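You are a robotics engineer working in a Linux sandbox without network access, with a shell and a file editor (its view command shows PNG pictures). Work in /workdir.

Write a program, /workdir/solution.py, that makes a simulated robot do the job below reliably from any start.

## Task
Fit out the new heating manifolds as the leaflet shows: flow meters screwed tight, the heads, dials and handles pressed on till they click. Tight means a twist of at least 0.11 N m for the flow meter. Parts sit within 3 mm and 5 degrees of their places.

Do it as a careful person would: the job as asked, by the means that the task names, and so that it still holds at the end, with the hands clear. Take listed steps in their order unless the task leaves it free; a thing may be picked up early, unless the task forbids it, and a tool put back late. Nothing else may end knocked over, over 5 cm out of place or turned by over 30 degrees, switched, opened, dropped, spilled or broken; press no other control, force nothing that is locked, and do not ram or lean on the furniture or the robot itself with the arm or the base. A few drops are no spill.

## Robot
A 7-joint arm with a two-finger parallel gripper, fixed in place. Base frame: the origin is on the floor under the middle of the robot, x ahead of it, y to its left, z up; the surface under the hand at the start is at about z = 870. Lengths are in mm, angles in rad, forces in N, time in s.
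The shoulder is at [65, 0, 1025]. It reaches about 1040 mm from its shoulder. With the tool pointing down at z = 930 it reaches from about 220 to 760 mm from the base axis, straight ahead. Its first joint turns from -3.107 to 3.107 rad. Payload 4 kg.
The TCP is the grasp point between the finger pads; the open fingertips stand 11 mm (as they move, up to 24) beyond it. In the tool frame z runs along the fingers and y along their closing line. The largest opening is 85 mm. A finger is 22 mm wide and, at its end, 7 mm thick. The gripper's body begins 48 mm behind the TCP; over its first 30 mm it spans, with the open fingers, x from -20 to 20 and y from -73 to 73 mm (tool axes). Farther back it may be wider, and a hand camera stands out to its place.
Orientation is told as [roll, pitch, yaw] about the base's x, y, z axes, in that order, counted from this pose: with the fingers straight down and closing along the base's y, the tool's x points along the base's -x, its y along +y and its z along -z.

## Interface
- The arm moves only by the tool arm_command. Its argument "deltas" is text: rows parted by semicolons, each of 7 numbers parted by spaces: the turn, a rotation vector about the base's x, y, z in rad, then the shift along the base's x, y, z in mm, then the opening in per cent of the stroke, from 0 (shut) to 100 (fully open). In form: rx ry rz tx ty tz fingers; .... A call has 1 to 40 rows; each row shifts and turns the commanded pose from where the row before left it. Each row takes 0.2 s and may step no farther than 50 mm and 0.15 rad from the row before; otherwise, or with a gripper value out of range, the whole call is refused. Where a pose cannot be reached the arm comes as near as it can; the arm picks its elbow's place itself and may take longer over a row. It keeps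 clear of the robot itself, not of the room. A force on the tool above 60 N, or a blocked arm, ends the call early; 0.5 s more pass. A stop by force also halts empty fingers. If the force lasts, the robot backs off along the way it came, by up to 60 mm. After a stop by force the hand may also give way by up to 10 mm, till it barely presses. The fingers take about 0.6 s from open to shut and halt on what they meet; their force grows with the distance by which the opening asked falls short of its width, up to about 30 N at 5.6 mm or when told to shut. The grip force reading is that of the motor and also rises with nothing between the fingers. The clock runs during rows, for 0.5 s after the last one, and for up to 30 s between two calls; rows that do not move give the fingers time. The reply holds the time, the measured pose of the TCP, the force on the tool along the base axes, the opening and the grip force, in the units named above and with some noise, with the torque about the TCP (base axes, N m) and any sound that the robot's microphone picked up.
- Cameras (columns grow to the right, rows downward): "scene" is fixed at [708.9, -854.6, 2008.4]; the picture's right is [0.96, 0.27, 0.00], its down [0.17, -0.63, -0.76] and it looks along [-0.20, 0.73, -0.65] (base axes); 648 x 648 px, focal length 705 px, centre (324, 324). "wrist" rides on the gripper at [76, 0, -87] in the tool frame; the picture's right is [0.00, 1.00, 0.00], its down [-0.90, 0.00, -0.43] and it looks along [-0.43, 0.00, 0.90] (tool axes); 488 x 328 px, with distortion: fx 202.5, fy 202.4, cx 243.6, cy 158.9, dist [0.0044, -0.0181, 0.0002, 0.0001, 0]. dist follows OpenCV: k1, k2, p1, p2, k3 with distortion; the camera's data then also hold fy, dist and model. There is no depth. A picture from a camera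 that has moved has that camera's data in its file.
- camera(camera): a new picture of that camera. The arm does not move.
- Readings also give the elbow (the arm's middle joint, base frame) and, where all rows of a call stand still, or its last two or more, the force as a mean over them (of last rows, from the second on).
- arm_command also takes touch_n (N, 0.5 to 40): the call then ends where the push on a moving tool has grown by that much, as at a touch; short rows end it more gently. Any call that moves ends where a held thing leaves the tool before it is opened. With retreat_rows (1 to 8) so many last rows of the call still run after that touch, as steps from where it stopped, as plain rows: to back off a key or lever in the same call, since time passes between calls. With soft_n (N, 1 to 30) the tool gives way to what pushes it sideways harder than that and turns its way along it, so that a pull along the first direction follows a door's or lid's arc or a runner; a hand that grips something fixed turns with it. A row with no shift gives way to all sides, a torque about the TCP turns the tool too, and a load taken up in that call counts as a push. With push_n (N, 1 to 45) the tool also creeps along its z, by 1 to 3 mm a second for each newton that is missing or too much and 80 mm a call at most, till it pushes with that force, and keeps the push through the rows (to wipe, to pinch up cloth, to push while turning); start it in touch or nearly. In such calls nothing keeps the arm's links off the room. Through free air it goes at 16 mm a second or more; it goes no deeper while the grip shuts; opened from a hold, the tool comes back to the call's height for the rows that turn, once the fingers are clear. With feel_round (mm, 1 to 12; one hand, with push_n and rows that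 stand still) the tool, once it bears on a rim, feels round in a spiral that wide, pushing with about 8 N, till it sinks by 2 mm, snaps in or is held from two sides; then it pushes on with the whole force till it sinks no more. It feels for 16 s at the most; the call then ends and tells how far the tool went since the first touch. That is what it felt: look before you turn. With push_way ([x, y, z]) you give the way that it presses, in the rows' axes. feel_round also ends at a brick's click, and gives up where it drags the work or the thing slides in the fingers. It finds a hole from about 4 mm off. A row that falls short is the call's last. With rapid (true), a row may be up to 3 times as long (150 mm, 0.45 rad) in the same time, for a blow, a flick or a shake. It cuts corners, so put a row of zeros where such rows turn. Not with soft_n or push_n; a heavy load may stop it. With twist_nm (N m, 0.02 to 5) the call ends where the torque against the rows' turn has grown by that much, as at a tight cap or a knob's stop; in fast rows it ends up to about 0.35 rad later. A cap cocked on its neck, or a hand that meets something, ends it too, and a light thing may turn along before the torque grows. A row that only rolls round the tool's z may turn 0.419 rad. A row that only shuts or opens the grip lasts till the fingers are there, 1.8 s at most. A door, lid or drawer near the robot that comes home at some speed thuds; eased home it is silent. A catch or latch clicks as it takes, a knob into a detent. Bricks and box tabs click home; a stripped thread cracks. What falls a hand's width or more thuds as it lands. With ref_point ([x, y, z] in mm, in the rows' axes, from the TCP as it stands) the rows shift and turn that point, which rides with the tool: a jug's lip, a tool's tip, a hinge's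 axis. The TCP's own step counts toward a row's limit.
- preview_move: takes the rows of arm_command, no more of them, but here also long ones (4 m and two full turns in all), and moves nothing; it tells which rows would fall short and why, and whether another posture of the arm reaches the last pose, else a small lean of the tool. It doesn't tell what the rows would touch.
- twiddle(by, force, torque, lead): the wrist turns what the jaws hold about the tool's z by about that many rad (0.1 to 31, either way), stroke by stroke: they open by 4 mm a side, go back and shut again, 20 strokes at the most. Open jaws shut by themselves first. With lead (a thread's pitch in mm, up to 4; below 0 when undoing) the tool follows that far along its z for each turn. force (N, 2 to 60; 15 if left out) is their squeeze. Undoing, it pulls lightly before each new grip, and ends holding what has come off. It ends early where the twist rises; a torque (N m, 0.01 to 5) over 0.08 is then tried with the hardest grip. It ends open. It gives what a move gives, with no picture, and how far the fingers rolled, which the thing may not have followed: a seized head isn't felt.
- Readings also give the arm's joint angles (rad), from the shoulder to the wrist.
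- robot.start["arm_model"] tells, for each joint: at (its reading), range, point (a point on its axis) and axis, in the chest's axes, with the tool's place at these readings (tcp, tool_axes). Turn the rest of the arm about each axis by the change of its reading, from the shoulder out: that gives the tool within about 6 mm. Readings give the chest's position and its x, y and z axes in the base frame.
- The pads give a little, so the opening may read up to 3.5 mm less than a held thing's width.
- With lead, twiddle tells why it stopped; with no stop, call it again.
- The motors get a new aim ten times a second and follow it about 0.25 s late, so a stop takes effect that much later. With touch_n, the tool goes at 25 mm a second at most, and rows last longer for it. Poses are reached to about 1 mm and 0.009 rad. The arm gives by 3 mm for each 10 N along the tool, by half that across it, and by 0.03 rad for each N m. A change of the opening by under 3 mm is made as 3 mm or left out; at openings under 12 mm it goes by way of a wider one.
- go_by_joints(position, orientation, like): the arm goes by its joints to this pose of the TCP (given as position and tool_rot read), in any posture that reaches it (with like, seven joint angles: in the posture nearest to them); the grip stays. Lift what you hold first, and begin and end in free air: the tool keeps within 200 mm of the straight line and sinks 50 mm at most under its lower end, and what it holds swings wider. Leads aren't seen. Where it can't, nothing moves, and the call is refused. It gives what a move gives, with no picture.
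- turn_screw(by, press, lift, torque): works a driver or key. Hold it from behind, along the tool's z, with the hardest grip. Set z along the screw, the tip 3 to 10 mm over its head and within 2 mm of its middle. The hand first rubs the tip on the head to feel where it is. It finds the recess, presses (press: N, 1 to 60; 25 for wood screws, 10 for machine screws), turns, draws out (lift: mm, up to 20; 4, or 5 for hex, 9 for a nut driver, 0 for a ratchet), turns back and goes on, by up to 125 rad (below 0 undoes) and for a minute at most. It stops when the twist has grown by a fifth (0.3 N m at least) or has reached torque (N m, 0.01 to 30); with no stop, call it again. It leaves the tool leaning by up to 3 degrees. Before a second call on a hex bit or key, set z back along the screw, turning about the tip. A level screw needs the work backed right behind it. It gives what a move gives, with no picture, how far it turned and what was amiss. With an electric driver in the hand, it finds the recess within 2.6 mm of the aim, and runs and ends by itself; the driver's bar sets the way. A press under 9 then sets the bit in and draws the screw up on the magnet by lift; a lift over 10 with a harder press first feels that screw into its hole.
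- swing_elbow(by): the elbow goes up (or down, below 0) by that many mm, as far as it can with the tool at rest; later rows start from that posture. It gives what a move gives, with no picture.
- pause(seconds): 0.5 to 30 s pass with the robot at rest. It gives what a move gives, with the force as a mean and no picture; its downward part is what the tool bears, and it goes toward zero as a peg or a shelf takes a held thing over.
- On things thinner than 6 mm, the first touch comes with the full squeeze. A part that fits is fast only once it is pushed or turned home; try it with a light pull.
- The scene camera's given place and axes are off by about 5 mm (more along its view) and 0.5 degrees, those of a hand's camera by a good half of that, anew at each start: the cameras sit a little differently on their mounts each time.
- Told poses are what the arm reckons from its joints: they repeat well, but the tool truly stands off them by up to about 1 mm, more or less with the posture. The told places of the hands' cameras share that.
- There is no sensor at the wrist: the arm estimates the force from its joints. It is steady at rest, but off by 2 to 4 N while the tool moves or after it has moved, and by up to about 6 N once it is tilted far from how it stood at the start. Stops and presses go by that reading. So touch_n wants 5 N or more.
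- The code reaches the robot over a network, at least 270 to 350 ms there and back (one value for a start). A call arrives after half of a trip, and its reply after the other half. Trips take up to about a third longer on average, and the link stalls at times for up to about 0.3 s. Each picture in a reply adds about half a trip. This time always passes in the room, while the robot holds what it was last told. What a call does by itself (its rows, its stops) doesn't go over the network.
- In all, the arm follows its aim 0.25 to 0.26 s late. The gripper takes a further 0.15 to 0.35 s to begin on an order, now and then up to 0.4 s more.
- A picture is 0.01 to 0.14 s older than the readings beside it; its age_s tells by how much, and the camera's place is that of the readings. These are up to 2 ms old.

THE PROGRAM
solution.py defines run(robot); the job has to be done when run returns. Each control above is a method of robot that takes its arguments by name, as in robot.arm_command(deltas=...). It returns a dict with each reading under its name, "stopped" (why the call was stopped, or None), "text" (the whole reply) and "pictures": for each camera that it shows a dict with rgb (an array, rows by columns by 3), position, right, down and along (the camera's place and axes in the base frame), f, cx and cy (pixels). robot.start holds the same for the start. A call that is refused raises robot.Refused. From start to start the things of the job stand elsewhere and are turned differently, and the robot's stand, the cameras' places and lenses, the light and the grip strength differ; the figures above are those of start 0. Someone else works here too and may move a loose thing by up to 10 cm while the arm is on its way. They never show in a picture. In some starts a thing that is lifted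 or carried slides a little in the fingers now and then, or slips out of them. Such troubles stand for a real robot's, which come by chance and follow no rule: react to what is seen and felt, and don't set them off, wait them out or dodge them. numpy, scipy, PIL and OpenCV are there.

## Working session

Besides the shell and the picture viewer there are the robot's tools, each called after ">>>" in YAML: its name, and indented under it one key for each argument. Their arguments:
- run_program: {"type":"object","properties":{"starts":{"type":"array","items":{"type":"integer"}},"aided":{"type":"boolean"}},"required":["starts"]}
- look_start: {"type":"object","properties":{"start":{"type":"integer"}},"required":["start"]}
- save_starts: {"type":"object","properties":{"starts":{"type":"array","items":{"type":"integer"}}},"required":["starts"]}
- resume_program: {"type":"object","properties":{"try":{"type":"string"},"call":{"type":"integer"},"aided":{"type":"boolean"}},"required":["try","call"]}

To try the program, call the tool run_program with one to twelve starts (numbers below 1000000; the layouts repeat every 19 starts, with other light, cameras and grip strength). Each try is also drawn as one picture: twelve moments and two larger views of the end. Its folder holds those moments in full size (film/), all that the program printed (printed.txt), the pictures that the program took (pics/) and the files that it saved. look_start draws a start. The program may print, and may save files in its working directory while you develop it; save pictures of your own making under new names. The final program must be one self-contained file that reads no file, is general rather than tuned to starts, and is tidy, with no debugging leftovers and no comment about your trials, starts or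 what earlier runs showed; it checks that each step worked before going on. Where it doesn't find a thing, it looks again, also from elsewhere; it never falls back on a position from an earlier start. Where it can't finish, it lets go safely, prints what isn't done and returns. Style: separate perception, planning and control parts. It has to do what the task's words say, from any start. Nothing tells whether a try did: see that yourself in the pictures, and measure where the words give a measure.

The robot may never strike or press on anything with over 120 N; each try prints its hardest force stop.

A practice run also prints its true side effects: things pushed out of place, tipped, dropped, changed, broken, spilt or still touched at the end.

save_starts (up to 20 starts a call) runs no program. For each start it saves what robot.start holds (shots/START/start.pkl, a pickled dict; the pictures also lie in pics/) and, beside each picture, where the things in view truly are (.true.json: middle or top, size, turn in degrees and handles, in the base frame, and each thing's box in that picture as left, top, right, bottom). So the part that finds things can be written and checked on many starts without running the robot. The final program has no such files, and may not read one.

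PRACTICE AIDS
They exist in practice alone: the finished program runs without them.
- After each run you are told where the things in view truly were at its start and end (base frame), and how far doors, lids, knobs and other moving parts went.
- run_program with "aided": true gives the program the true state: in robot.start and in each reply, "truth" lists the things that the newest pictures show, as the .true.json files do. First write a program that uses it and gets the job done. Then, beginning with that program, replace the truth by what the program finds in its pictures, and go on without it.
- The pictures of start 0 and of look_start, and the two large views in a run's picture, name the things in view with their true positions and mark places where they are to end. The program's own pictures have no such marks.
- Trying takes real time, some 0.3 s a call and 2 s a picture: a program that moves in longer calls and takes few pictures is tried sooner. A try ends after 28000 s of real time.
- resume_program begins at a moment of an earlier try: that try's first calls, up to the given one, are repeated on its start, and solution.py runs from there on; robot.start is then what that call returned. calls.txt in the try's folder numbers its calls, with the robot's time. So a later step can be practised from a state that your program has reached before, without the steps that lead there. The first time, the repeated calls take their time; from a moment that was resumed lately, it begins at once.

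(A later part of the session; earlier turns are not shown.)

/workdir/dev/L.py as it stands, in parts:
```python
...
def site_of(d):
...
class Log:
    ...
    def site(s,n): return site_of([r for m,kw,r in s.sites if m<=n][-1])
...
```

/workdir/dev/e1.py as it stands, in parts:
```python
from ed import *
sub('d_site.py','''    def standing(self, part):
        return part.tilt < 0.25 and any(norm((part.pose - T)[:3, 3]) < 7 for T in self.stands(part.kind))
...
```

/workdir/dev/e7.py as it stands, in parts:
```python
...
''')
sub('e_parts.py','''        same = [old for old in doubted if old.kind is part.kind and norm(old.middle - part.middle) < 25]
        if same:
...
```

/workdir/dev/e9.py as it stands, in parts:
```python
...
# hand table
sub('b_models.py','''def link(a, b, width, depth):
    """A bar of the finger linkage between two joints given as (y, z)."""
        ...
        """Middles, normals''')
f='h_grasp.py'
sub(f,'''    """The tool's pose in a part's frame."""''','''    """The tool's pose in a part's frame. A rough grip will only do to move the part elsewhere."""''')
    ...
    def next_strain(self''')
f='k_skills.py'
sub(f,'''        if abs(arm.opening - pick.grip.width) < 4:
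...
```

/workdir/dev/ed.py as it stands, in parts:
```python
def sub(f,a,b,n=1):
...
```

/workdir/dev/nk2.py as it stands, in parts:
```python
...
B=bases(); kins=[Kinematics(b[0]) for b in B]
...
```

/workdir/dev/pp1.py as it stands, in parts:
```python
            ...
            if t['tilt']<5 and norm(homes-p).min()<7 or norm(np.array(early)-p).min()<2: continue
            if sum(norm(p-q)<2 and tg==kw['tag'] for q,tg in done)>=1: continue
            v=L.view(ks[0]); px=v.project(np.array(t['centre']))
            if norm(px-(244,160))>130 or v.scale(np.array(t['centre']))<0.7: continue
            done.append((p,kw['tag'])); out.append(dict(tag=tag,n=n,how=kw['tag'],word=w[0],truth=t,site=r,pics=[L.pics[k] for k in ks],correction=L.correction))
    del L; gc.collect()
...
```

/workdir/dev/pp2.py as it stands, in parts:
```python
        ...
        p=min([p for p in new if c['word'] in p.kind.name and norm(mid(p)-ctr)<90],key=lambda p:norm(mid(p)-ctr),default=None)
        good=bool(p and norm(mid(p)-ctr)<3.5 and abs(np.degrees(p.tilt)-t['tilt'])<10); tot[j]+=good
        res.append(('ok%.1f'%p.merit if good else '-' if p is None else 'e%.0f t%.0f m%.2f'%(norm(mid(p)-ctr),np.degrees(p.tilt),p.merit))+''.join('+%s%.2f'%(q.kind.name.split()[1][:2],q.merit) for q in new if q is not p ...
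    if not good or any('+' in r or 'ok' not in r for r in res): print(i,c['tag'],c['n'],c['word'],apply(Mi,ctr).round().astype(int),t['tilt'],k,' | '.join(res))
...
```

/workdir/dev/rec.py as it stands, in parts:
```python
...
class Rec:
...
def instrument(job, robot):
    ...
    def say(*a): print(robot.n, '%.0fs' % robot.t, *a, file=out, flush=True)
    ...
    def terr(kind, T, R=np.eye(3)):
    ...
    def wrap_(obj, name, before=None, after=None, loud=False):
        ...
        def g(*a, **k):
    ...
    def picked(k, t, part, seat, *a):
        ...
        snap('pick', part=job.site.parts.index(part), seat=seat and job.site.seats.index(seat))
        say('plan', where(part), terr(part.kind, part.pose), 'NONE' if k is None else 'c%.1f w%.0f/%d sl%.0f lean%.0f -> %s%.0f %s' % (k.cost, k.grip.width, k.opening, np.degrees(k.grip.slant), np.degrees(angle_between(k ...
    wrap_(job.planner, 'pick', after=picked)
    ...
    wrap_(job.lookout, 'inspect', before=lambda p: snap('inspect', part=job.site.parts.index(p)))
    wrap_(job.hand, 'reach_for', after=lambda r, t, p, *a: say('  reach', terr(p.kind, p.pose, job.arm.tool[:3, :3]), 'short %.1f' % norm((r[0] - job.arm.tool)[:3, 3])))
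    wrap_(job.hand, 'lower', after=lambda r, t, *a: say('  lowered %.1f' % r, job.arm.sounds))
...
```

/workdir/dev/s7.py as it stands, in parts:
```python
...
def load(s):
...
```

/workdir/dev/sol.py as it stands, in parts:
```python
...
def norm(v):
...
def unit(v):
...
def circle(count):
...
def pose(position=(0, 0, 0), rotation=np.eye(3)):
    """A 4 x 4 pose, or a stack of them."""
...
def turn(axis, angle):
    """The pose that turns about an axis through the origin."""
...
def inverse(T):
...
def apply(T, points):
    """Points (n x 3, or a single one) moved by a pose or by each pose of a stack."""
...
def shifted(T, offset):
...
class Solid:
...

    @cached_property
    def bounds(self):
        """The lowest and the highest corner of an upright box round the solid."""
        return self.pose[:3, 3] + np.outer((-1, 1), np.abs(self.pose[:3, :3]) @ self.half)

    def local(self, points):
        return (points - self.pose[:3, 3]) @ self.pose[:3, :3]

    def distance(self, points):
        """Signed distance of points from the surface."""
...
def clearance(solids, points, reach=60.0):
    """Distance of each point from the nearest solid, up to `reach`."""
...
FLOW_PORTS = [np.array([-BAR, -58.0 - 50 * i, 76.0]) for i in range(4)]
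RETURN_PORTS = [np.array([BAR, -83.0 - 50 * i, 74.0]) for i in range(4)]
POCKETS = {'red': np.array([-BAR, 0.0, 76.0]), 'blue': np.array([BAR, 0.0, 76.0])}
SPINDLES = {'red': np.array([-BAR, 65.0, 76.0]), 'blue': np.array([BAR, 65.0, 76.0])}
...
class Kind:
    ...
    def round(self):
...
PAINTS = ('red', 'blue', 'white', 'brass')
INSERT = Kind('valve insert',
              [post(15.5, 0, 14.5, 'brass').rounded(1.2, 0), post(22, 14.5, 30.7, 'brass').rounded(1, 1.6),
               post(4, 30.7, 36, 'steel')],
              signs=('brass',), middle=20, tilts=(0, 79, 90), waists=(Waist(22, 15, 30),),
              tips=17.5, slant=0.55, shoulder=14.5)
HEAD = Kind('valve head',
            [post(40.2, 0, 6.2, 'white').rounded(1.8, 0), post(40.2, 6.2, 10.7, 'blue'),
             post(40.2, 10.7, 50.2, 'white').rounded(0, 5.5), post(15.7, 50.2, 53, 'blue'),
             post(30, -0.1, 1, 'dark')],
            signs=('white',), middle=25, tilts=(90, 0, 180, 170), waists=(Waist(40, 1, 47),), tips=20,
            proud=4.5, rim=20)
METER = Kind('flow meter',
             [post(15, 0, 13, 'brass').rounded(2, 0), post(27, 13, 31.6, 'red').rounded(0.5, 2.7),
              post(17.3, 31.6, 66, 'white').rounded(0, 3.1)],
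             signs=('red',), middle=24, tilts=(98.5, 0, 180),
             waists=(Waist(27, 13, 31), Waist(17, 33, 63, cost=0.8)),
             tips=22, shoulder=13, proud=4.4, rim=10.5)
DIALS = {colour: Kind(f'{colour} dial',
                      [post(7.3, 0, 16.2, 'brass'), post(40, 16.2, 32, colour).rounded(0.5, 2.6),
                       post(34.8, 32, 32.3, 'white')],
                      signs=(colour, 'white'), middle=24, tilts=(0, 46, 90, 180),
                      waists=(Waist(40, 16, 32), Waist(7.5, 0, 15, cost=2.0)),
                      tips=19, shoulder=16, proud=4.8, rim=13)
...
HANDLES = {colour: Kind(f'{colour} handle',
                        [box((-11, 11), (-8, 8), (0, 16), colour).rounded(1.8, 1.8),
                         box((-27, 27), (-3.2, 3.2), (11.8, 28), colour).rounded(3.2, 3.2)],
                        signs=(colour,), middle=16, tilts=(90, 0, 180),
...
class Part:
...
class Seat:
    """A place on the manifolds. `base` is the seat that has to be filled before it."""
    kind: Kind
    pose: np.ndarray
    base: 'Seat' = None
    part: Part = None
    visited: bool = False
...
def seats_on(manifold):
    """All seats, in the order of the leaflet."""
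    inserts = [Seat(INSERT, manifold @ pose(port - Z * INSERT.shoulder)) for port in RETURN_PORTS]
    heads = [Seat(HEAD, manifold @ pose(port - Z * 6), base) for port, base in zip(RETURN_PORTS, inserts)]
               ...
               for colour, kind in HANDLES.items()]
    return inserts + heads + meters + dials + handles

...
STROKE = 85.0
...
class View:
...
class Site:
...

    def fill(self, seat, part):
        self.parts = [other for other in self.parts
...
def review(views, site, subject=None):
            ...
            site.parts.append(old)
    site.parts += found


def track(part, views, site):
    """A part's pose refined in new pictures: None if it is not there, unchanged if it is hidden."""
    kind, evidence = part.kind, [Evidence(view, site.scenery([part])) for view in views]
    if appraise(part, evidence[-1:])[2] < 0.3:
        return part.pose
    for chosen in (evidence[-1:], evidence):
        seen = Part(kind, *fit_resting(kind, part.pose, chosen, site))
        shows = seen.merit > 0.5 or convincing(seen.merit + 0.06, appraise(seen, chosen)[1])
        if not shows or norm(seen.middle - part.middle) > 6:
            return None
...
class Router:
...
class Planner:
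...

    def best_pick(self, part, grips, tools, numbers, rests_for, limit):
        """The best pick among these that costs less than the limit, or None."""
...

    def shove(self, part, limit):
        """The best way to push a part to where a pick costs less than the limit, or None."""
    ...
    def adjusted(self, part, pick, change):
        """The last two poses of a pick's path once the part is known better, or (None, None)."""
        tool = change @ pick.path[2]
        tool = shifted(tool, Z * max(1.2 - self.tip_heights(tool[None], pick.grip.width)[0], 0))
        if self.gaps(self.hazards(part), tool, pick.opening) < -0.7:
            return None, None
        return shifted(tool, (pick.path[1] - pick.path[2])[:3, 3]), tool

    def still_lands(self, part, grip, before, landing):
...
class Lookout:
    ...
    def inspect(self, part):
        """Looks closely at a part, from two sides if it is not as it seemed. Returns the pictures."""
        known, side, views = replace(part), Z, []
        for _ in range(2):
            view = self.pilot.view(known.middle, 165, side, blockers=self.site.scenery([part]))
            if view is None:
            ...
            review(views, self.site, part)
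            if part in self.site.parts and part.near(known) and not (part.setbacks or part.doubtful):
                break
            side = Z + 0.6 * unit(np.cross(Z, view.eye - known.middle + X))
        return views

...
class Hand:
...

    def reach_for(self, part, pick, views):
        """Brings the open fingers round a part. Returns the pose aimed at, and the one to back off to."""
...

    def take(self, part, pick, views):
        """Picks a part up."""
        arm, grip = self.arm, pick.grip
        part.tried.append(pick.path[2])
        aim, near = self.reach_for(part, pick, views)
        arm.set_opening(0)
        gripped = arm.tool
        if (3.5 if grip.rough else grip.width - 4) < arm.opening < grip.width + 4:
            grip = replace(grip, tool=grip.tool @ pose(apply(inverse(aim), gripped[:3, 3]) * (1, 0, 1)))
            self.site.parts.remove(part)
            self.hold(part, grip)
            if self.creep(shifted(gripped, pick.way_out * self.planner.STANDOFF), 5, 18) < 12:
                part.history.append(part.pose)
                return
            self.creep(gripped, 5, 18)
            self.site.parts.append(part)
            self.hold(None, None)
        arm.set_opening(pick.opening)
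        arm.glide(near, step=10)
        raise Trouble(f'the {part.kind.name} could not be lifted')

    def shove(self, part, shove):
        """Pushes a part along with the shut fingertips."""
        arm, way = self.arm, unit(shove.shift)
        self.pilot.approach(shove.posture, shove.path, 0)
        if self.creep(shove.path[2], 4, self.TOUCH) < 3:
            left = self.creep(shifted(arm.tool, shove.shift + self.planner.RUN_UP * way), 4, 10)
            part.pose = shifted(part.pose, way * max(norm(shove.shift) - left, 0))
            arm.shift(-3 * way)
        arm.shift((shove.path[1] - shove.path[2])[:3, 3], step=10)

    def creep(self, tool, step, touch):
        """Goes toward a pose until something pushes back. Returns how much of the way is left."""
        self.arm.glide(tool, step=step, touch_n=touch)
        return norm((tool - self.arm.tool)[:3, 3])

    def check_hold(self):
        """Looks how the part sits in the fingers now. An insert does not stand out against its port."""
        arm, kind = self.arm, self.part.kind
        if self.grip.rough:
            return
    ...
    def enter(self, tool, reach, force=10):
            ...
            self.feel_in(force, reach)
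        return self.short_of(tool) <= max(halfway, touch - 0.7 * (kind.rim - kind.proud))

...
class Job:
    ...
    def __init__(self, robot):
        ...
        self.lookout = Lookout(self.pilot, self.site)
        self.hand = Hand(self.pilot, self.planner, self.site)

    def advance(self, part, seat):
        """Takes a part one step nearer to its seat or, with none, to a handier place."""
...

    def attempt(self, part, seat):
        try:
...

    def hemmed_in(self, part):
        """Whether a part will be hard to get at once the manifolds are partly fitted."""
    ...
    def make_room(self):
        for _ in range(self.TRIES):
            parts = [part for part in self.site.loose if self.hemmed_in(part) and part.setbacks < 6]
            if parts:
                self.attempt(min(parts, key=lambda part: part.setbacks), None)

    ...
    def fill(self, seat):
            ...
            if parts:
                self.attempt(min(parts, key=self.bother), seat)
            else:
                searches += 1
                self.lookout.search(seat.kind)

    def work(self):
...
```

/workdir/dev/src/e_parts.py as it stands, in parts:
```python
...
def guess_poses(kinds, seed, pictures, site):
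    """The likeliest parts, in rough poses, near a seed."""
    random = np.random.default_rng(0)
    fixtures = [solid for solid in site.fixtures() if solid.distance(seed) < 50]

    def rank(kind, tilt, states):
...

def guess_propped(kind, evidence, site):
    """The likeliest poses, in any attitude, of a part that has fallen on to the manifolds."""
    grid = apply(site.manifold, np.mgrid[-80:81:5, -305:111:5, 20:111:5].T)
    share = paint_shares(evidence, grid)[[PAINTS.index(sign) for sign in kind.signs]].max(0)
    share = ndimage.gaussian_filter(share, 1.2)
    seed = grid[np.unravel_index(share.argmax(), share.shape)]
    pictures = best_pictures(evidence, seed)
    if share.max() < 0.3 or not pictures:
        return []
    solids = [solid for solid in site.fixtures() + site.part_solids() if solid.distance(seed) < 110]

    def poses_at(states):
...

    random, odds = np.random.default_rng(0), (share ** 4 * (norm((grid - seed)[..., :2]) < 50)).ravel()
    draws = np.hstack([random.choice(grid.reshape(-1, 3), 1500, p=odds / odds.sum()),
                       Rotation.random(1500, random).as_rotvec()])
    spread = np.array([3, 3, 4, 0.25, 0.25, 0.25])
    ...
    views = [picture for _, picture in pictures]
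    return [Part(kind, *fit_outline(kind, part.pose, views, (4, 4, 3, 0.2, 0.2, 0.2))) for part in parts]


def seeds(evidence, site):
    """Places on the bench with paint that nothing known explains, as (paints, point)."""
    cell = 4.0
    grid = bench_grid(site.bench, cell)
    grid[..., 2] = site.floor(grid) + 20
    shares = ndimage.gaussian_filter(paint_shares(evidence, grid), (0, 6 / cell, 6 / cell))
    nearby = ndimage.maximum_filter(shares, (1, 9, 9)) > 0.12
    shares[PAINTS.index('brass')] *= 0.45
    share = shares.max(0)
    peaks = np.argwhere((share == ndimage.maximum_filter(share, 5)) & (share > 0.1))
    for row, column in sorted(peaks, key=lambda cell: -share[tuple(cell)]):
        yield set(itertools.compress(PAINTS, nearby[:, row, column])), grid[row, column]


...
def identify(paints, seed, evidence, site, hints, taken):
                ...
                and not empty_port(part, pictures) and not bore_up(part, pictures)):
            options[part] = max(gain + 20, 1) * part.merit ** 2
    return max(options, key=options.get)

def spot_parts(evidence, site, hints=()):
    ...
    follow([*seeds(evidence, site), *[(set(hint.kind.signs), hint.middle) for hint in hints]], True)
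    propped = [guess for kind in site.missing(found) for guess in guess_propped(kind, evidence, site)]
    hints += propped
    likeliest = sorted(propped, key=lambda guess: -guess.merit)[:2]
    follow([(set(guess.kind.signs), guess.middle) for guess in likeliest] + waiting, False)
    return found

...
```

View /workdir/dev/a.png

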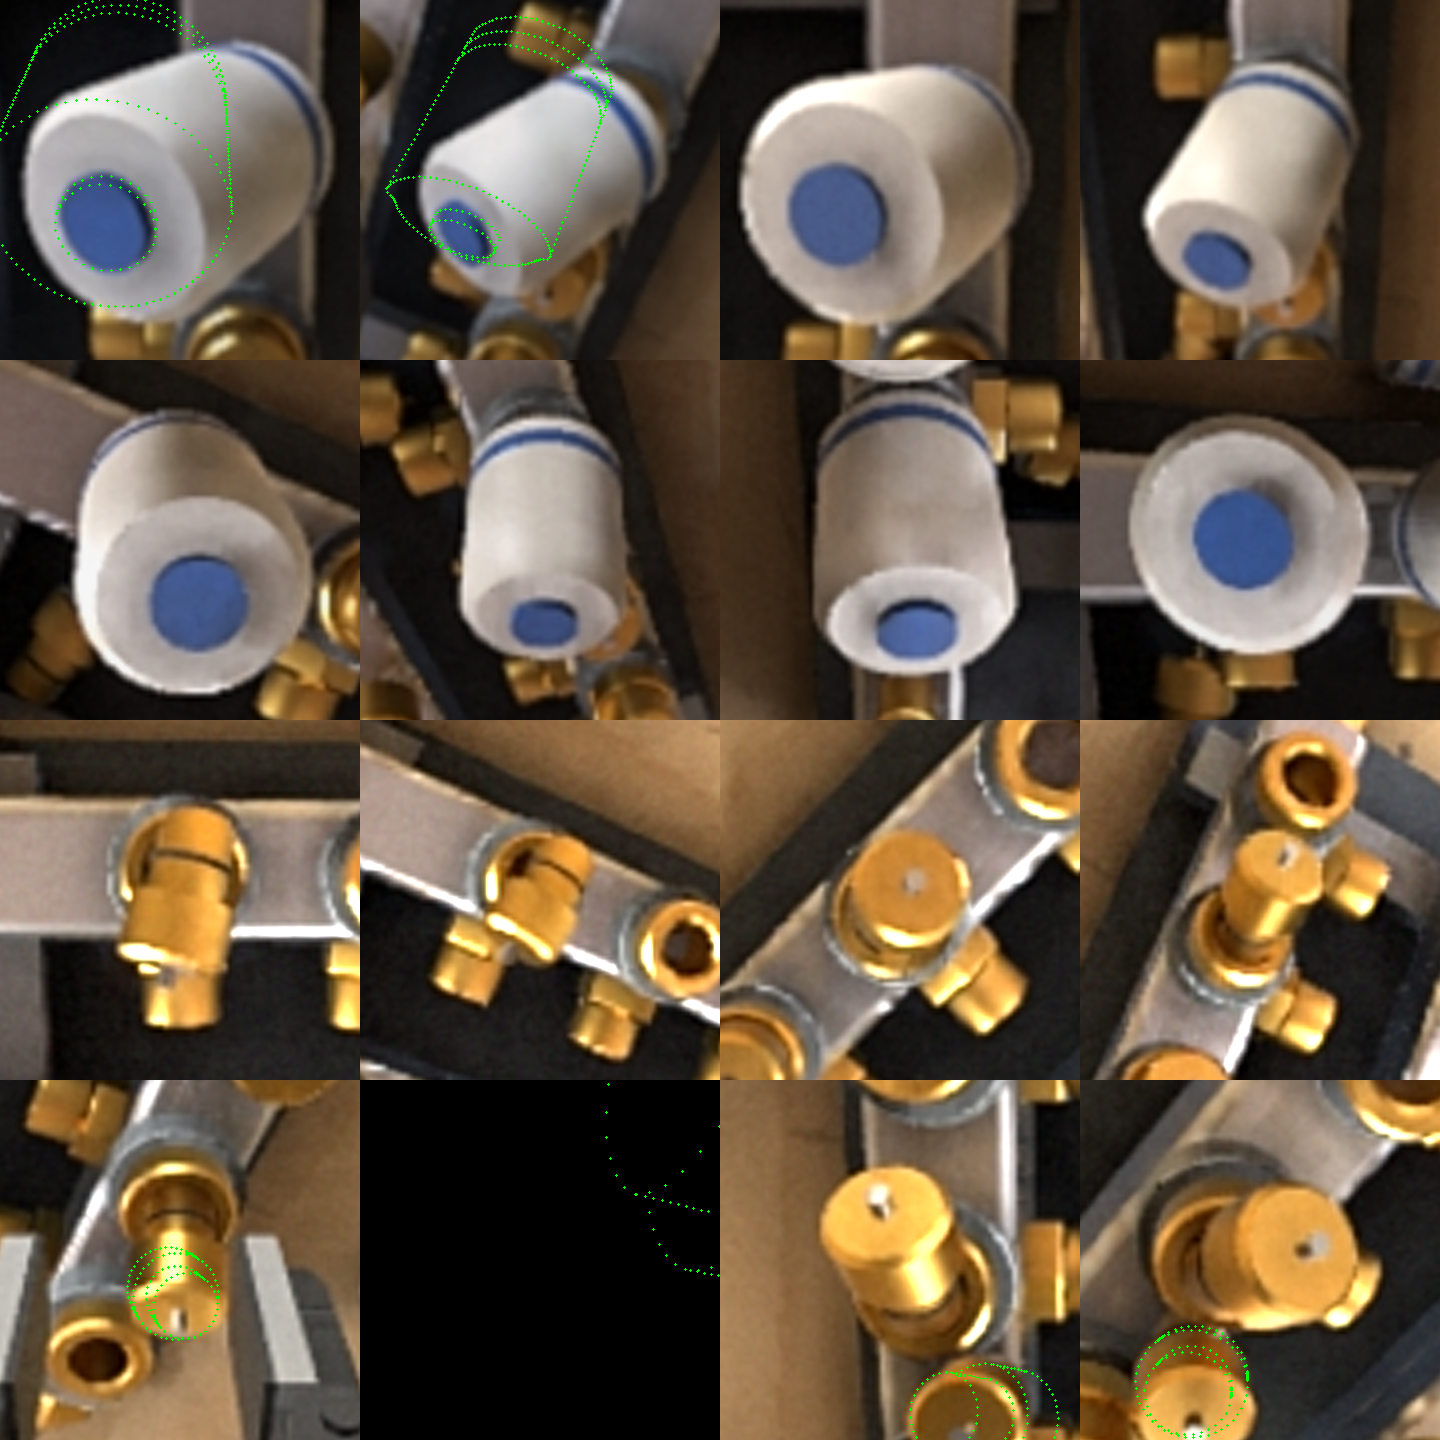

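```bash
cd /workdir/dev; export OMP_NUM_THREADS=1; python - <<'E'
from ed import sub
f='e_parts.py'
sub(f,'''def guess_propped(kind, evidence, site):
    """The likeliest poses, in any attitude, of a part that has fallen on to the manifolds."""
    grid = apply(site.manifold, np.mgrid[-80:81:5, -305:111:5, 20:111:5].T)
    share = paint_shares(evidence, grid)[[PAINTS.index(sign) for sign in kind.signs]].max(0)
    share = ndimage.gaussian_filter(share, 1.2)
    seed = grid[np.unravel_index(share.argmax(), share.shape)]
    pictures = best_pictures(evidence, seed)
    if share.max() < 0.3 or not pictures:
        return []
    solids = [solid for solid in site.fixtures() + site.part_solids() if solid.distance(seed) < 110]
''','''def guess_attitudes(kind, places, odds, pictures, site):
    """The likeliest poses of a part that is propped up in any attitude at one of these places."""
    solids = [solid for solid in site.fixtures() + site.part_solids() if solid.distance(places).min() < 50]
''')
sub(f,'''    random, odds = np.random.default_rng(0), (share ** 4 * (norm((grid - seed)[..., :2]) < 50)).ravel()
    draws = np.hstack([random.choice(grid.reshape(-1, 3), 1500, p=odds / odds.sum()),
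''','''    random = np.random.default_rng(0)
    draws = np.hstack([random.choice(places, 1500, p=odds / odds.sum()),
''')
sub(f,'''    return [Part(kind, *fit_outline(kind, part.pose, views, (4, 4, 3, 0.2, 0.2, 0.2))) for part in parts]
''','''    return [Part(kind, *fit_outline(kind, part.pose, views, (4, 4, 3, 0.2, 0.2, 0.2))) for part in parts]


def guess_propped(kinds, evidence, site):
    """Guesses at parts that have fallen on to the manifolds."""
    grid = apply(site.manifold, np.mgrid[-80:81:5, -305:111:5, 20:106:5].T)
    shares = ndimage.gaussian_filter(paint_shares(evidence, grid), (0, 1.2, 1.2, 1.2))
    for kind in kinds:
        share = shares[[PAINTS.index(sign) for sign in kind.signs]].max(0)
        for _ in range(3):
            seed = grid[np.unravel_index(share.argmax(), share.shape)]
            near, pictures = norm((grid - seed)[..., :2]) < 45, best_pictures(evidence, seed)
            if share.max() > 0.3 and pictures:
                yield from guess_attitudes(kind, grid[near], share[near] ** 4, pictures, site)
            share[near] = 0
''')
sub(f,'''    propped = [guess for kind in site.missing(found) for guess in guess_propped(kind, evidence, site)]
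    hints += propped
    likeliest = sorted(propped, key=lambda guess: -guess.merit)[:2]
    follow([(set(guess.kind.signs), guess.middle) for guess in likeliest] + waiting, False)
''','''    if site.missing(found):
        propped = [guess for guess in guess_propped(site.missing(found), evidence, site) if guess.merit > 0.45]
        propped.sort(key=lambda guess: -guess.merit)
        hints += propped
        waiting[:0] = [(set(guess.kind.signs), guess.middle) for guess in propped]
    follow(waiting, False)
''')
sub(f,'''            options[part] = max(gain + 20, 1) * part.merit ** 2
''','''            usual = np.abs(np.radians(part.kind.tilts) - part.tilt).min() < 0.1
            options[part] = max(gain + 20, 1) * part.merit ** 2 * (1 if usual else 0.65)
''')
E
python build.py; python - <<'E'
import pickle,numpy as np
from L import *
C=pickle.load(open('props26.pkl','rb')); keep=[]
for i,c in enumerate(C):
    p=apply(inverse(c['site']['M']),c['truth']['centre'])
    if not (p[2]>84 and abs(abs(p[0])-42)<14): keep.append(i)
print(len(keep)); open('keep.txt','w').write(str(keep))
E
(python pp2.py props26.pkl "$(cat keep.txt)[::2]" > o1.txt 2>&1 &) ; python pp2.py props26.pkl "$(cat keep.txt)[1::2]"; sleep 15; cat o1.txt
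```

```text
71
5 26_1 679 head [  1 -79  72] 85 4 ok0.9+in0.73+he0.45 | ok0.9+in0.75
9 26_1 916 head [  1 -41  67] 64 1 -
11 26_1 1158 insert [  10 -219   23] 79 1 e6 t90 m0.95+me0.84+he0.57
13 26_1 1160 insert [  10 -219   23] 79 1 ok0.7+me0.74
15 26_1 1179 insert [  12 -220   23] 79 2 e3 t90 m0.66+me0.80 | e6 t91 m0.60+me0.80
17 26_1 1768 insert [  11 -220   23] 79 4 e6 t159 m0.86+he0.85 | ok0.9+he0.88+he0.53
21 26_2 645 head [   3 -112   65] 137 2 ok0.9+he0.86 | ok0.8+he0.80
23 26_2 1276 meter [  0 -42  34] 118 2 e9 t99 m0.71+he0.88+he0.63 | ok0.9+he0.88
27 26_2 1732 head [   1 -112   69] 124 2 e5 t123 m0.86+he0.38 | ok0.8
33 26_6 228 insert [  -9 -175   23] 78 1 e1 t90 m0.81
35 26_6 306 insert [  -9 -175   23] 78 4 e1 t90 m0.87 | ok0.9
39 26_6 1192 dial [-10  97  25] 46 1 e79 t1 m0.89+ha0.47
41 26_6 1425 handle [-3 38 20] 90 2 ok0.9+in0.92 | ok0.9+in0.96
50 26_7 586 insert [  33 -157   74] 0 2 e69 t90 m0.85+he0.59 | e4 t165 m0.68
53 26_7 739 insert [  31 -160   74] 1 4 e4 t158 m0.78+in0.81+in0.84 | e11 t171 m0.73+in0.85+he0.81+in0.53
56 26_7 748 insert [  31 -160   74] 1 2 e86 t79 m0.85+he0.80+he0.49 | e86 t79 m0.85+he0.67
59 26_7 769 insert [   1 -165   22] 78 4 e1 t90 m0.83+in0.98 | e64 t79 m0.63+he0.83
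61 26_7 931 insert [   1 -165   22] 78 1 e63 t79 m0.94+he0.46+he0.49
64 26_7 1067 head [   3 -202   61] 128 4 ok0.8 | -
67 26_7 2108 insert [  -7 -102   27] 129 4 e1 t146 m0.87+he0.82 | ok0.8+he0.88+in0.89
69 26_8 228 insert [   8 -107   23] 90 2 e6 t90 m0.87 | e4 t90 m0.75
73 26_8 968 meter [   5 -155   45] 0 1 ok1.0+he0.94+in0.78
81 26_9 797 meter [  -4 -123   25] 97 1 ok0.9+he0.94
87 26_9 1323 handle [-2 90 27] 71 4 e4 t68 m0.88 | ok0.9+in0.66
95 26_10 263 insert [ -3 -55  21] 78 1 e2 t90 m0.80
97 26_10 417 insert [ -6 -66  21] 90 4 e3 t79 m0.79+he0.64 | e3 t79 m0.82+he0.61
[16. 21.] 103 144s
0 26_1 302 insert [   6 -217   23] 90 1 e1 t79 m0.81
2 26_1 321 insert [   6 -217   23] 90 4 ok0.9+he0.48 | ok0.9
10 26_1 918 head [  1 -41  67] 64 1 -
12 26_1 1158 meter [ -11 -211   25] 98 1 ok0.8+in0.95+he0.57
14 26_1 1160 meter [ -11 -211   25] 98 1 ok0.7+in0.73
16 26_1 1179 meter [ -10 -207   25] 98 2 ok0.8+in0.66 | ok0.8+in0.60
22 26_2 1172 meter [ -9 -32  35] 108 1 e22 t99 m0.74
32 26_3 1433 handle [46 83 82] 61 1 e8 t58 m0.88
38 26_6 1092 dial [-10  97  25] 46 4 e70 t0 m0.56+ha0.40+he0.46 | ok0.8+di0.80+in0.82
42 26_6 1446 handle [-20  86  20] 90 2 ok0.9+di0.55 | ok0.9+di0.66
52 26_7 593 insert [  33 -157   74] 0 1 e54 t79 m0.89+in0.99
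54 26_7 739 insert [  -7 -102   27] 129 4 e5 t90 m0.81+in0.84+in0.78 | e2 t143 m0.85+he0.81+in0.73+in0.53
57 26_7 748 insert [  -7 -102   27] 129 2 e4 t79 m0.85+he0.80+he0.49 | e4 t79 m0.85+he0.67
60 26_7 922 head [   3 -202   61] 128 4 e4 t128 m0.89+he0.87+in0.79 | ok0.7+he0.78
62 26_7 931 head [   3 -202   61] 128 1 e34 t90 m0.49+he0.46+he0.85+in0.62
66 26_7 2074 insert [   1 -165   22] 78 4 e66 t79 m0.84+he0.89 | ok0.8+in0.95+he0.75
68 26_8 180 insert [   8 -107   23] 90 1 e5 t79 m0.91
75 26_8 970 meter [   5 -155   45] 0 1 ok0.9+he0.91+in0.76
80 26_9 797 head [  1 -46  41] 74 1 ok0.9+me0.93
82 26_9 800 meter [  -4 -123   25] 97 1 ok0.9+he0.96
84 26_9 1179 dial [-1  9 28] 180 1 ok0.9+he0.94
88 26_9 1331 handle [-2 90 27] 71 2 ok0.9 | e3 t85 m0.66
94 26_10 218 insert [ -3 -55  21] 78 1 ok0.9+di0.57
102 26_10 1077 dial [12 24 23] 46 1 ok1.0+he0.67
[24. 26.] 103 122s
```

```bash
cd /workdir/dev; export OMP_NUM_THREADS=1; python - <<'E'
s=open('pp1.py').read()
s=s.replace("truth=t,site=r,","truth=t,all=[x for k in L.pics if ks[0]-6<=k<=ks[-1]+6 for x in L.calls[k][2].get('truth') or [] if 'centre' in x],site=r,")
s=s.replace("if sum(norm(p-q)<2","if p[2]>84 and abs(abs(p[0])-42)<14: continue\n            if sum(norm(p-q)<2")
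open('pp1.py','w').write(s)
s=open('pp2.py').read()
s=s.replace("""''.join('+%s%.2f'%(q.kind.name.split()[1][:2],q.merit) for q in new if q is not p and abs(apply(Mi,q.middle)[0])<90))""",
"""''.join('+%s%s%.2f/%.0f/%.2f/%.2f'%(q.kind.name.split()[1][:2],str(apply(Mi,q.middle).round().astype(int).tolist()).replace(' ',''),q.merit,*appraise(q,[Evidence(v,site.scenery([q])) for v in views])) for q in new if q is not p and q.merit>0.55 and abs(apply(Mi,q.middle)[0])<90 and not any(q.kind.name.split()[1] in x['name'] and norm(mid(q)-x['centre'])<12 for x in c['all'])))""")
s=s.replace("abs(np.degrees(p.tilt)-t['tilt'])<10)","abs(np.degrees(p.tilt)-t['tilt'])<14)").replace("norm(mid(p)-ctr)<3.5","norm(mid(p)-ctr)<4.5")
open('pp2.py','w').write(s)
E
python pp1.py props26.pkl 26_1 26_2 26_3 26_6 26_7 26_8 26_9 26_10; (python pp2.py props26.pkl "range(0,len(C),2)" > o1.txt 2>&1 &) ; python pp2.py props26.pkl "range(1,len(C),2)"; sleep 15; cat o1.txt
```

```text
71
5 26_1 916 head [  1 -41  67] 64 1 -
7 26_1 1158 insert [  10 -219   23] 79 1 e6 t90 m0.95+he[-41,-272,51]0.57/183/0.20/1.00
11 26_1 1179 insert [  12 -220   23] 79 2 ok0.7 | e6 t91 m0.60
13 26_1 1768 insert [  11 -220   23] 79 4 e6 t159 m0.86 | ok0.9
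17 26_2 1276 meter [  0 -42  34] 118 2 e9 t99 m0.71+he[-67,85,12]0.63/192/0.42/0.53 | ok0.9
19 26_2 1732 head [   1 -112   69] 124 2 e5 t123 m0.86 | ok0.8
29 26_6 1192 dial [-10  97  25] 46 1 e79 t1 m0.89
33 26_7 586 insert [  33 -157   74] 0 2 e69 t90 m0.85+he[-58,-286,32]0.59/78/0.09/0.33 | e4 t165 m0.68
35 26_7 739 insert [  31 -160   74] 1 4 e4 t158 m0.78+in[43,-205,69]0.84/223/0.50/0.81 | e11 t171 m0.73
37 26_7 748 insert [  31 -160   74] 1 2 e86 t79 m0.85 | e86 t79 m0.85
39 26_7 769 insert [   1 -165   22] 78 4 ok0.8 | e64 t79 m0.63
41 26_7 931 insert [   1 -165   22] 78 1 e63 t79 m0.94
43 26_7 1067 head [   3 -202   61] 128 4 ok0.8 | -
45 26_7 2108 insert [  -7 -102   27] 129 4 e1 t146 m0.87 | ok0.8
47 26_8 228 insert [   8 -107   23] 90 2 e6 t90 m0.87 | ok0.8
[23. 25.] 71 145s
6 26_1 918 head [  1 -41  67] 64 1 -
8 26_1 1158 meter [ -11 -211   25] 98 1 ok0.8+he[-41,-272,51]0.57/183/0.20/1.00
16 26_2 1172 meter [ -9 -32  35] 108 1 e22 t99 m0.74
24 26_3 1433 handle [46 83 82] 61 1 e8 t58 m0.88
28 26_6 1092 dial [-10  97  25] 46 4 e70 t0 m0.56 | ok0.8
34 26_7 593 insert [  33 -157   74] 0 1 e54 t79 m0.89+in[9,-50,23]0.99/231/0.51/0.60
36 26_7 739 insert [  -7 -102   27] 129 4 e5 t90 m0.81+in[43,-205,69]0.84/223/0.50/0.81 | ok0.9
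38 26_7 748 insert [  -7 -102   27] 129 2 e4 t79 m0.85 | e4 t79 m0.85
42 26_7 931 head [   3 -202   61] 128 1 e34 t90 m0.49
44 26_7 2074 insert [   1 -165   22] 78 4 e66 t79 m0.84 | ok0.8
46 26_8 180 insert [   8 -107   23] 90 1 e5 t79 m0.91
66 26_10 218 insert [ -3 -55  21] 78 1 ok0.9+di[72,-260,32]0.57/41/0.09/0.36
[26. 29.] 71 119s
```

```bash
cd /workdir/dev; export OMP_NUM_THREADS=1; cat > e10.py <<'E'
from ed import sub
f='b_models.py'
sub(f,'''    """A place on the manifolds. `base` is the seat that has to be filled before it."""
    kind: Kind
    pose: np.ndarray
    base''','''    """A place on the manifolds. `base` is the seat that has to be filled before it."""
    kind: Kind
    top: np.ndarray     # its highest point while it is empty
    pose: np.ndarray
    base''')
s=open('src/'+f).read(); a,b=s.index('    inserts = [Seat(INSERT'),s.index('    return inserts + heads')
open('src/'+f,'w').write(s[:a]+'''    def seat(kind, top, depth, base=None):
        return Seat(kind, apply(manifold, top), manifold @ pose(top - Z * depth) @ turn(Z, np.pi / 2), base)

    inserts = [seat(INSERT, port, INSERT.shoulder) for port in RETURN_PORTS]
    heads = [seat(HEAD, port + Z * 22, 28, base) for port, base in zip(RETURN_PORTS, inserts)]
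    meters = [seat(METER, port, 12) for port in FLOW_PORTS]
    dials = [seat(kind, POCKETS[colour], kind.shoulder) for colour, kind in DIALS.items()]
    handles = [seat(kind, SPINDLES[colour], 10) for colour, kind in HANDLES.items()]
'''+s[b:])
sub(f,'''    @cached_property
    def round(self):
        return self.solids[0].round
''','''    @cached_property
    def slide(self):
        """How far it can slide down in the fingers before it falls."""
        return self.waists[0].high - self.tips

    @cached_property
    def round(self):
        return self.solids[0].round
''')
f='h_grasp.py'
sub(f,'''    def best_pick(self''','''    def blind_pick(self, part):
        """A pick of whatever may lie about on the point where this part is taken to stand, or None."""
        grip = Grip(pads_at(3 * Z, -Z, X, 0, 0), 66, rough=True)
        tools = part.pose @ turn(Z, circle(12)) @ grip.tool
        return self.best_pick(part, [grip], tools, np.zeros(12, int), partial(self.dumps, part), self.HOPELESS)

    def best_pick(self''')
sub(f,'''        """The last two poses of a pick's path once the part is known better, or (None, None)."""
        tool = change @ pick.path[2]
        tool = shifted(tool, Z * max(1.2 - self.tip_heights(tool[None], pick.grip.width)[0], 0))
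        if self.gaps(self.hazards(part), tool, pick.opening) < -0.7:
            return None, None
        return shifted(tool, (pick.path[1] - pick.path[2])[:3, 3]), tool
''','''        """A pick moved along with a change in the part's pose, or None if there is no room for that."""
        tool = change @ pick.path[2]
        lift = Z * max(1.2 - self.tip_heights(tool[None], pick.grip.width)[0], 0)
        if self.gaps(self.hazards(part), shifted(tool, lift), pick.opening) < -0.7:
            return None
        path = shifted(tool, (pick.path - pick.path[2])[:, :3, 3] + lift)
        return replace(pick, path=path)

    def has_caught(self, part, grip, tool, opening):
        """Whether fingers that have halted at this opening hold the part, and nothing else."""
        if abs(opening - grip.width) < 4:
            return True
        return (grip.rough and 3.5 < opening < grip.width
                and self.gaps(self.hazards(part), tool, max(opening - 4, 0)) > -0.5)
''')
f='k_skills.py'
s=open('src/'+f).read(); a,b=s.index('    def reach_for'),s.index('    def shove(self')
open('src/'+f,'w').write(s[:a]+'''    def take(self, part, pick, views):
        """Picks a part up, after a last look from close by."""
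        planned = part.pose
        part.tried.append(pick.path[2])
        self.pilot.approach(pick.posture, pick.path, pick.opening)
        view = self.arm.look()
        seen = track(part, views + [view], self.site)
        if seen is None:
            review([view], self.site)
            raise Trouble(f'the {part.kind.name} is not where it was')
        part.pose = seen
        pick = self.planner.adjusted(part, pick, seen @ inverse(planned)) or (pick.grip.rough and pick)
        if not pick or not self.grasp(part, pick):
            raise Trouble(f'the {part.kind.name} could not be lifted')

    def grasp(self, part, pick):
        """Brings the fingers round a part, shuts them and lifts. Tells whether the part has come along."""
        arm, (_, near, tool) = self.arm, pick.path
        arm.glide(near)
        if self.creep(tool, 5, self.TOUCH + 1) < (9 if pick.grip.rough else 4):
            if arm.stopped:
                arm.shift(unit((near - tool)[:3, 3]) * 1.5)
            arm.set_opening(0)
            if self.planner.has_caught(part, pick.grip, arm.tool, arm.opening) and self.lift(part, pick):
                return True
            arm.set_opening(pick.opening)
        arm.glide(near, step=10)
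        return False

    def lift(self, part, pick):
        """Draws the gripped part out of its place. Tells whether it came free."""
        gripped, aim = self.arm.tool, part.pose @ pick.grip.tool
        offset = apply(inverse(aim), gripped[:3, 3]) * (1, 0, 1)
        self.site.parts = [other for other in self.site.parts if other is not part]
        self.hold(part, replace(pick.grip, tool=pick.grip.tool @ pose(offset)))
        if self.creep(shifted(gripped, pick.way_out * self.planner.STANDOFF), 5, 18) < 12:
            part.history.append(part.pose)
            return True
        self.creep(gripped, 5, 18)
        self.site.parts.append(part)
        self.hold(None, None)
        return False

'''+s[b:])
sub(f,'''        return self.short_of(tool) <= max(halfway, touch - 0.7 * (kind.rim - kind.proud))''','''        sunk = min(touch - 0.7 * (kind.rim - kind.proud), kind.proud + kind.slide)
        return self.short_of(tool) <= max(halfway, sunk)''')
sub(f,'''        """Looks closely at a part, from two sides if it is not as it seemed. Returns the pictures."""
        known, side, views = replace(part), Z, []
        for _ in range(2):
''','''        """Looks closely at a part, from more sides if it is not plain to see. Returns the pictures."""
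        known, side, views, in_nook = replace(part), Z, [], self.site.from_plate(part) < 5
        for _ in range(3 if in_nook and part.setbacks else 2):
''')
sub(f,'''and not (part.setbacks or part.doubtful):
                break
            side = Z + 0.6 * unit(np.cross(Z, view.eye - known.middle + X))
''','''and not (part.setbacks or part.doubtful or in_nook):
                break
            side = Z + 0.6 * unit(np.cross(Z, view.eye - known.middle + X))
            if in_nook:
                side = Z + self.site.manifold[:3, :3] @ (-0.1, 0.5 * (-1) ** (len(views) + part.setbacks), 0)
''')
sub(f,'''        self.hand = Hand(self.pilot, self.planner, self.site)
''','''        self.hand = Hand(self.pilot, self.planner, self.site)
        self.suspects = []      # seats on which a fallen part may lie askew
''')
s=open('src/'+f).read(); a,b=s.index('    def attempt(self'),s.index('    def hemmed_in')
open('src/'+f,'w').write(s[:a]+'''    def trawl(self, part, seat):
        """Takes whatever lies on a seat away to the bench, by feel."""
        if clearance([solid for other in self.site.loose if not other.doubtful for solid in other.solids],
                     seat.top + 5 * Z) < 3:
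            return
        self.site.parts = [other for other in self.site.parts
                           if not other.doubtful or other.fitted or norm(other.middle - seat.top) > 50]
        pick = self.planner.blind_pick(part)
        if pick:
            self.pilot.approach(pick.posture, pick.path, pick.opening)
            if self.hand.grasp(part, pick):
                self.suspects.clear()
                self.hand.set_down(self.hand.carry(pick.landing, None))

    def attempt(self, step, part, seat=None):
        try:
            step(part, seat)
        except Trouble as trouble:
            part.setbacks += 1
            if isinstance(trouble, Miss):
                self.suspects.append(seat)
            self.recover(part)

    def recover(self, part):
        """Frees the hand after a step went wrong, and finds out where the part has got to."""
        if self.arm.holding:
            with suppress(Trouble):
                self.hand.put_aside()
        fallen = self.hand.part is not None
        spot = self.arm.tool[:3, 3] if fallen else part.middle
        self.hand.hold(None, None)
        with suppress(Trouble):
            self.pilot.rise()
            if part.kind in self.site.missing():
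                self.arm.set_opening(STROKE)
                self.arm.send('pause', seconds=2)
                self.lookout.look_round(spot, part.kind)
        if fallen and part.kind in self.site.missing():
            self.suspects += self.site.seats_round(spot, 75)

    def clear_seats(self, kind):
        while self.suspects:
            seat = self.suspects.pop(0)
            if seat.vacant:
                self.attempt(self.trawl, Part(kind, pose(seat.top)), seat)

'''+s[b:])
sub(f,'''self.attempt(min(parts, key=lambda part: part.setbacks), None)''','''self.attempt(self.advance, min(parts, key=lambda part: part.setbacks))''')
sub(f,'''        for _ in range(self.TRIES):
            parts = [part for part in self.site.loose if part.kind is seat.kind''','''        for _ in range(self.TRIES):
            self.clear_seats(seat.kind)
            parts = [part for part in self.site.loose if part.kind is seat.kind''')
sub(f,'''                self.attempt(min(parts, key=self.bother), seat)
            else:
                searches += 1
                self.lookout.search(seat.kind)
''','''                self.attempt(self.advance, min(parts, key=self.bother), seat)
            else:
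                searches += 1
                self.lookout.search(seat.kind)
                if searches == 2 and seat.kind in self.site.missing():
                    self.suspects += self.site.seats_round(seat.top, np.inf)
''')
sub('d_site.py','''    def fill(self, seat, part):''','''    def seats_round(self, point, reach):
        """The vacant seats within reach of a point, seen from above, the nearest first."""
        distances = {seat: norm((seat.top - point)[:2]) for seat in self.seats if seat.vacant}
        return sorted((seat for seat in distances if distances[seat] < reach), key=distances.get)

    def fill(self, seat, part):''')
sub('e_parts.py','''    site.parts += found

''','''    site.parts += found
    weed(site)


def weed(site):
    """Forgets doubtful parts of which there are too many, and parts that seem to be inside surer ones."""
    for part in sorted(site.loose, key=lambda part: part.merit):
        surer = [solid for other in site.loose if other.merit > part.merit for solid in other.solids]
        if (part.doubtful and part.kind not in site.missing()) or buried(part.kind, part.pose, surer) > 0.2:
            site.parts.remove(part)

''')
s=open('rec.py').read()
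s=s.replace("""    wrap_(job.hand, 'reach_for', after=lambda r, t, p, *a: say('  reach', terr(p.kind, p.pose, job.arm.tool[:3, :3]), 'short %.1f' % norm((r[0] - job.arm.tool)[:3, 3])))""",
"""    wrap_(job.planner, 'has_caught', after=lambda r, t, p, g, tool, o: say('  caught' if r else '  NOCATCH', terr(p.kind, p.pose, tool[:3, :3]), 'off %.1f w%.1f' % (norm((p.pose @ g.tool - tool)[:3, 3]), o)))
    wrap_(job.hand, 'grasp', after=lambda r, t, *a: r or say('  NOGRASP'))
    wrap_(job.planner, 'adjusted', after=lambda r, t, *a: r or say('  NOADJUST'))
    wrap_(job, 'trawl', before=lambda p, s: say('TRAWL', job.site.seats.index(s)), loud=True)
    wrap_(job.planner, 'blind_pick', after=lambda r, t, *a: r or say('  blind NONE'))""")
s=s.replace("'c%.1f w%.0f/%d sl","('ROUGH%.1f ' % k.grip.cost) * k.grip.rough + 'c%.1f w%.0f/%d sl")
open('rec.py','w').write(s)
E
python e10.py; python build.py; grep -n "Seat(" src/*.py *.py | grep -v "^sol.py\|^e[0-9]" | head; cat > nk6.py <<'E'
from nk2 import *
for b in range(len(B)):
    out=[]
    for n in range(16):
        site=site_of(B[b][1]); site.parts=[]; kin=kins[b]
        for seat in site.seats[:n]: p=Part(seat.kind,seat.pose,1,True); site.parts.append(p); seat.part=p
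        pl=Planner(kin,site,Router(kin,site)); seat=site.seats[n]; k=pl.blind_pick(Part(seat.kind,pose(seat.top)))
        out.append('N' if k is None else '%.0f/%.0f'%(k.cost,k.opening))
    print(' '.join(out))
E
python nk6.py
```

```text
src/b_models.py:230:        return Seat(kind, apply(manifold, top), manifold @ pose(top - Z * depth) @ turn(Z, np.pi / 2), base)
pf.py:6:cProfile.run('pl.pick(p,Seat(p.kind,seat_for(p.kind,site)))','pf.out')
s11.py:21:        t=time.time(); k=pl.pick(p,Seat(p.kind,seat_for(p.kind,site))); t=time.time()-t
13/82 13/82 13/82 13/82 13/82 13/82 13/82 14/82 13/82 13/82 13/82 13/82 13/82 13/82 13/82 13/82
13/82 13/82 13/82 13/82 13/82 13/82 13/82 13/82 13/82 13/82 13/82 13/82 13/82 13/82 13/82 13/82
13/82 13/82 13/82 13/82 13/82 13/82 13/82 13/82 13/82 13/82 13/82 13/82 13/82 13/82 13/82 13/82
13/82 13/82 13/82 13/82 13/82 13/82 13/82 13/82 13/82 13/82 13/82 13/82 13/82 13/82 13/82 13/82
13/82 13/82 13/82 13/82 13/82 13/82 13/82 13/82 13/82 13/82 13/82 13/82 13/82 14/82 13/82 13/82
13/82 13/82 13/82 13/82 13/82 13/82 13/82 13/82 13/82 13/82 13/82 13/82 13/82 13/82 13/82 13/82
13/82 13/82 13/82 13/82 13/82 13/82 13/82 13/82 13/82 13/82 13/82 13/82 13/82 13/82 13/82 13/82
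13/82 13/82 13/82 13/82 13/82 13/82 13/82 13/82 13/82 13/82 13/82 13/82 13/82 13/82 13/82 13/82
```

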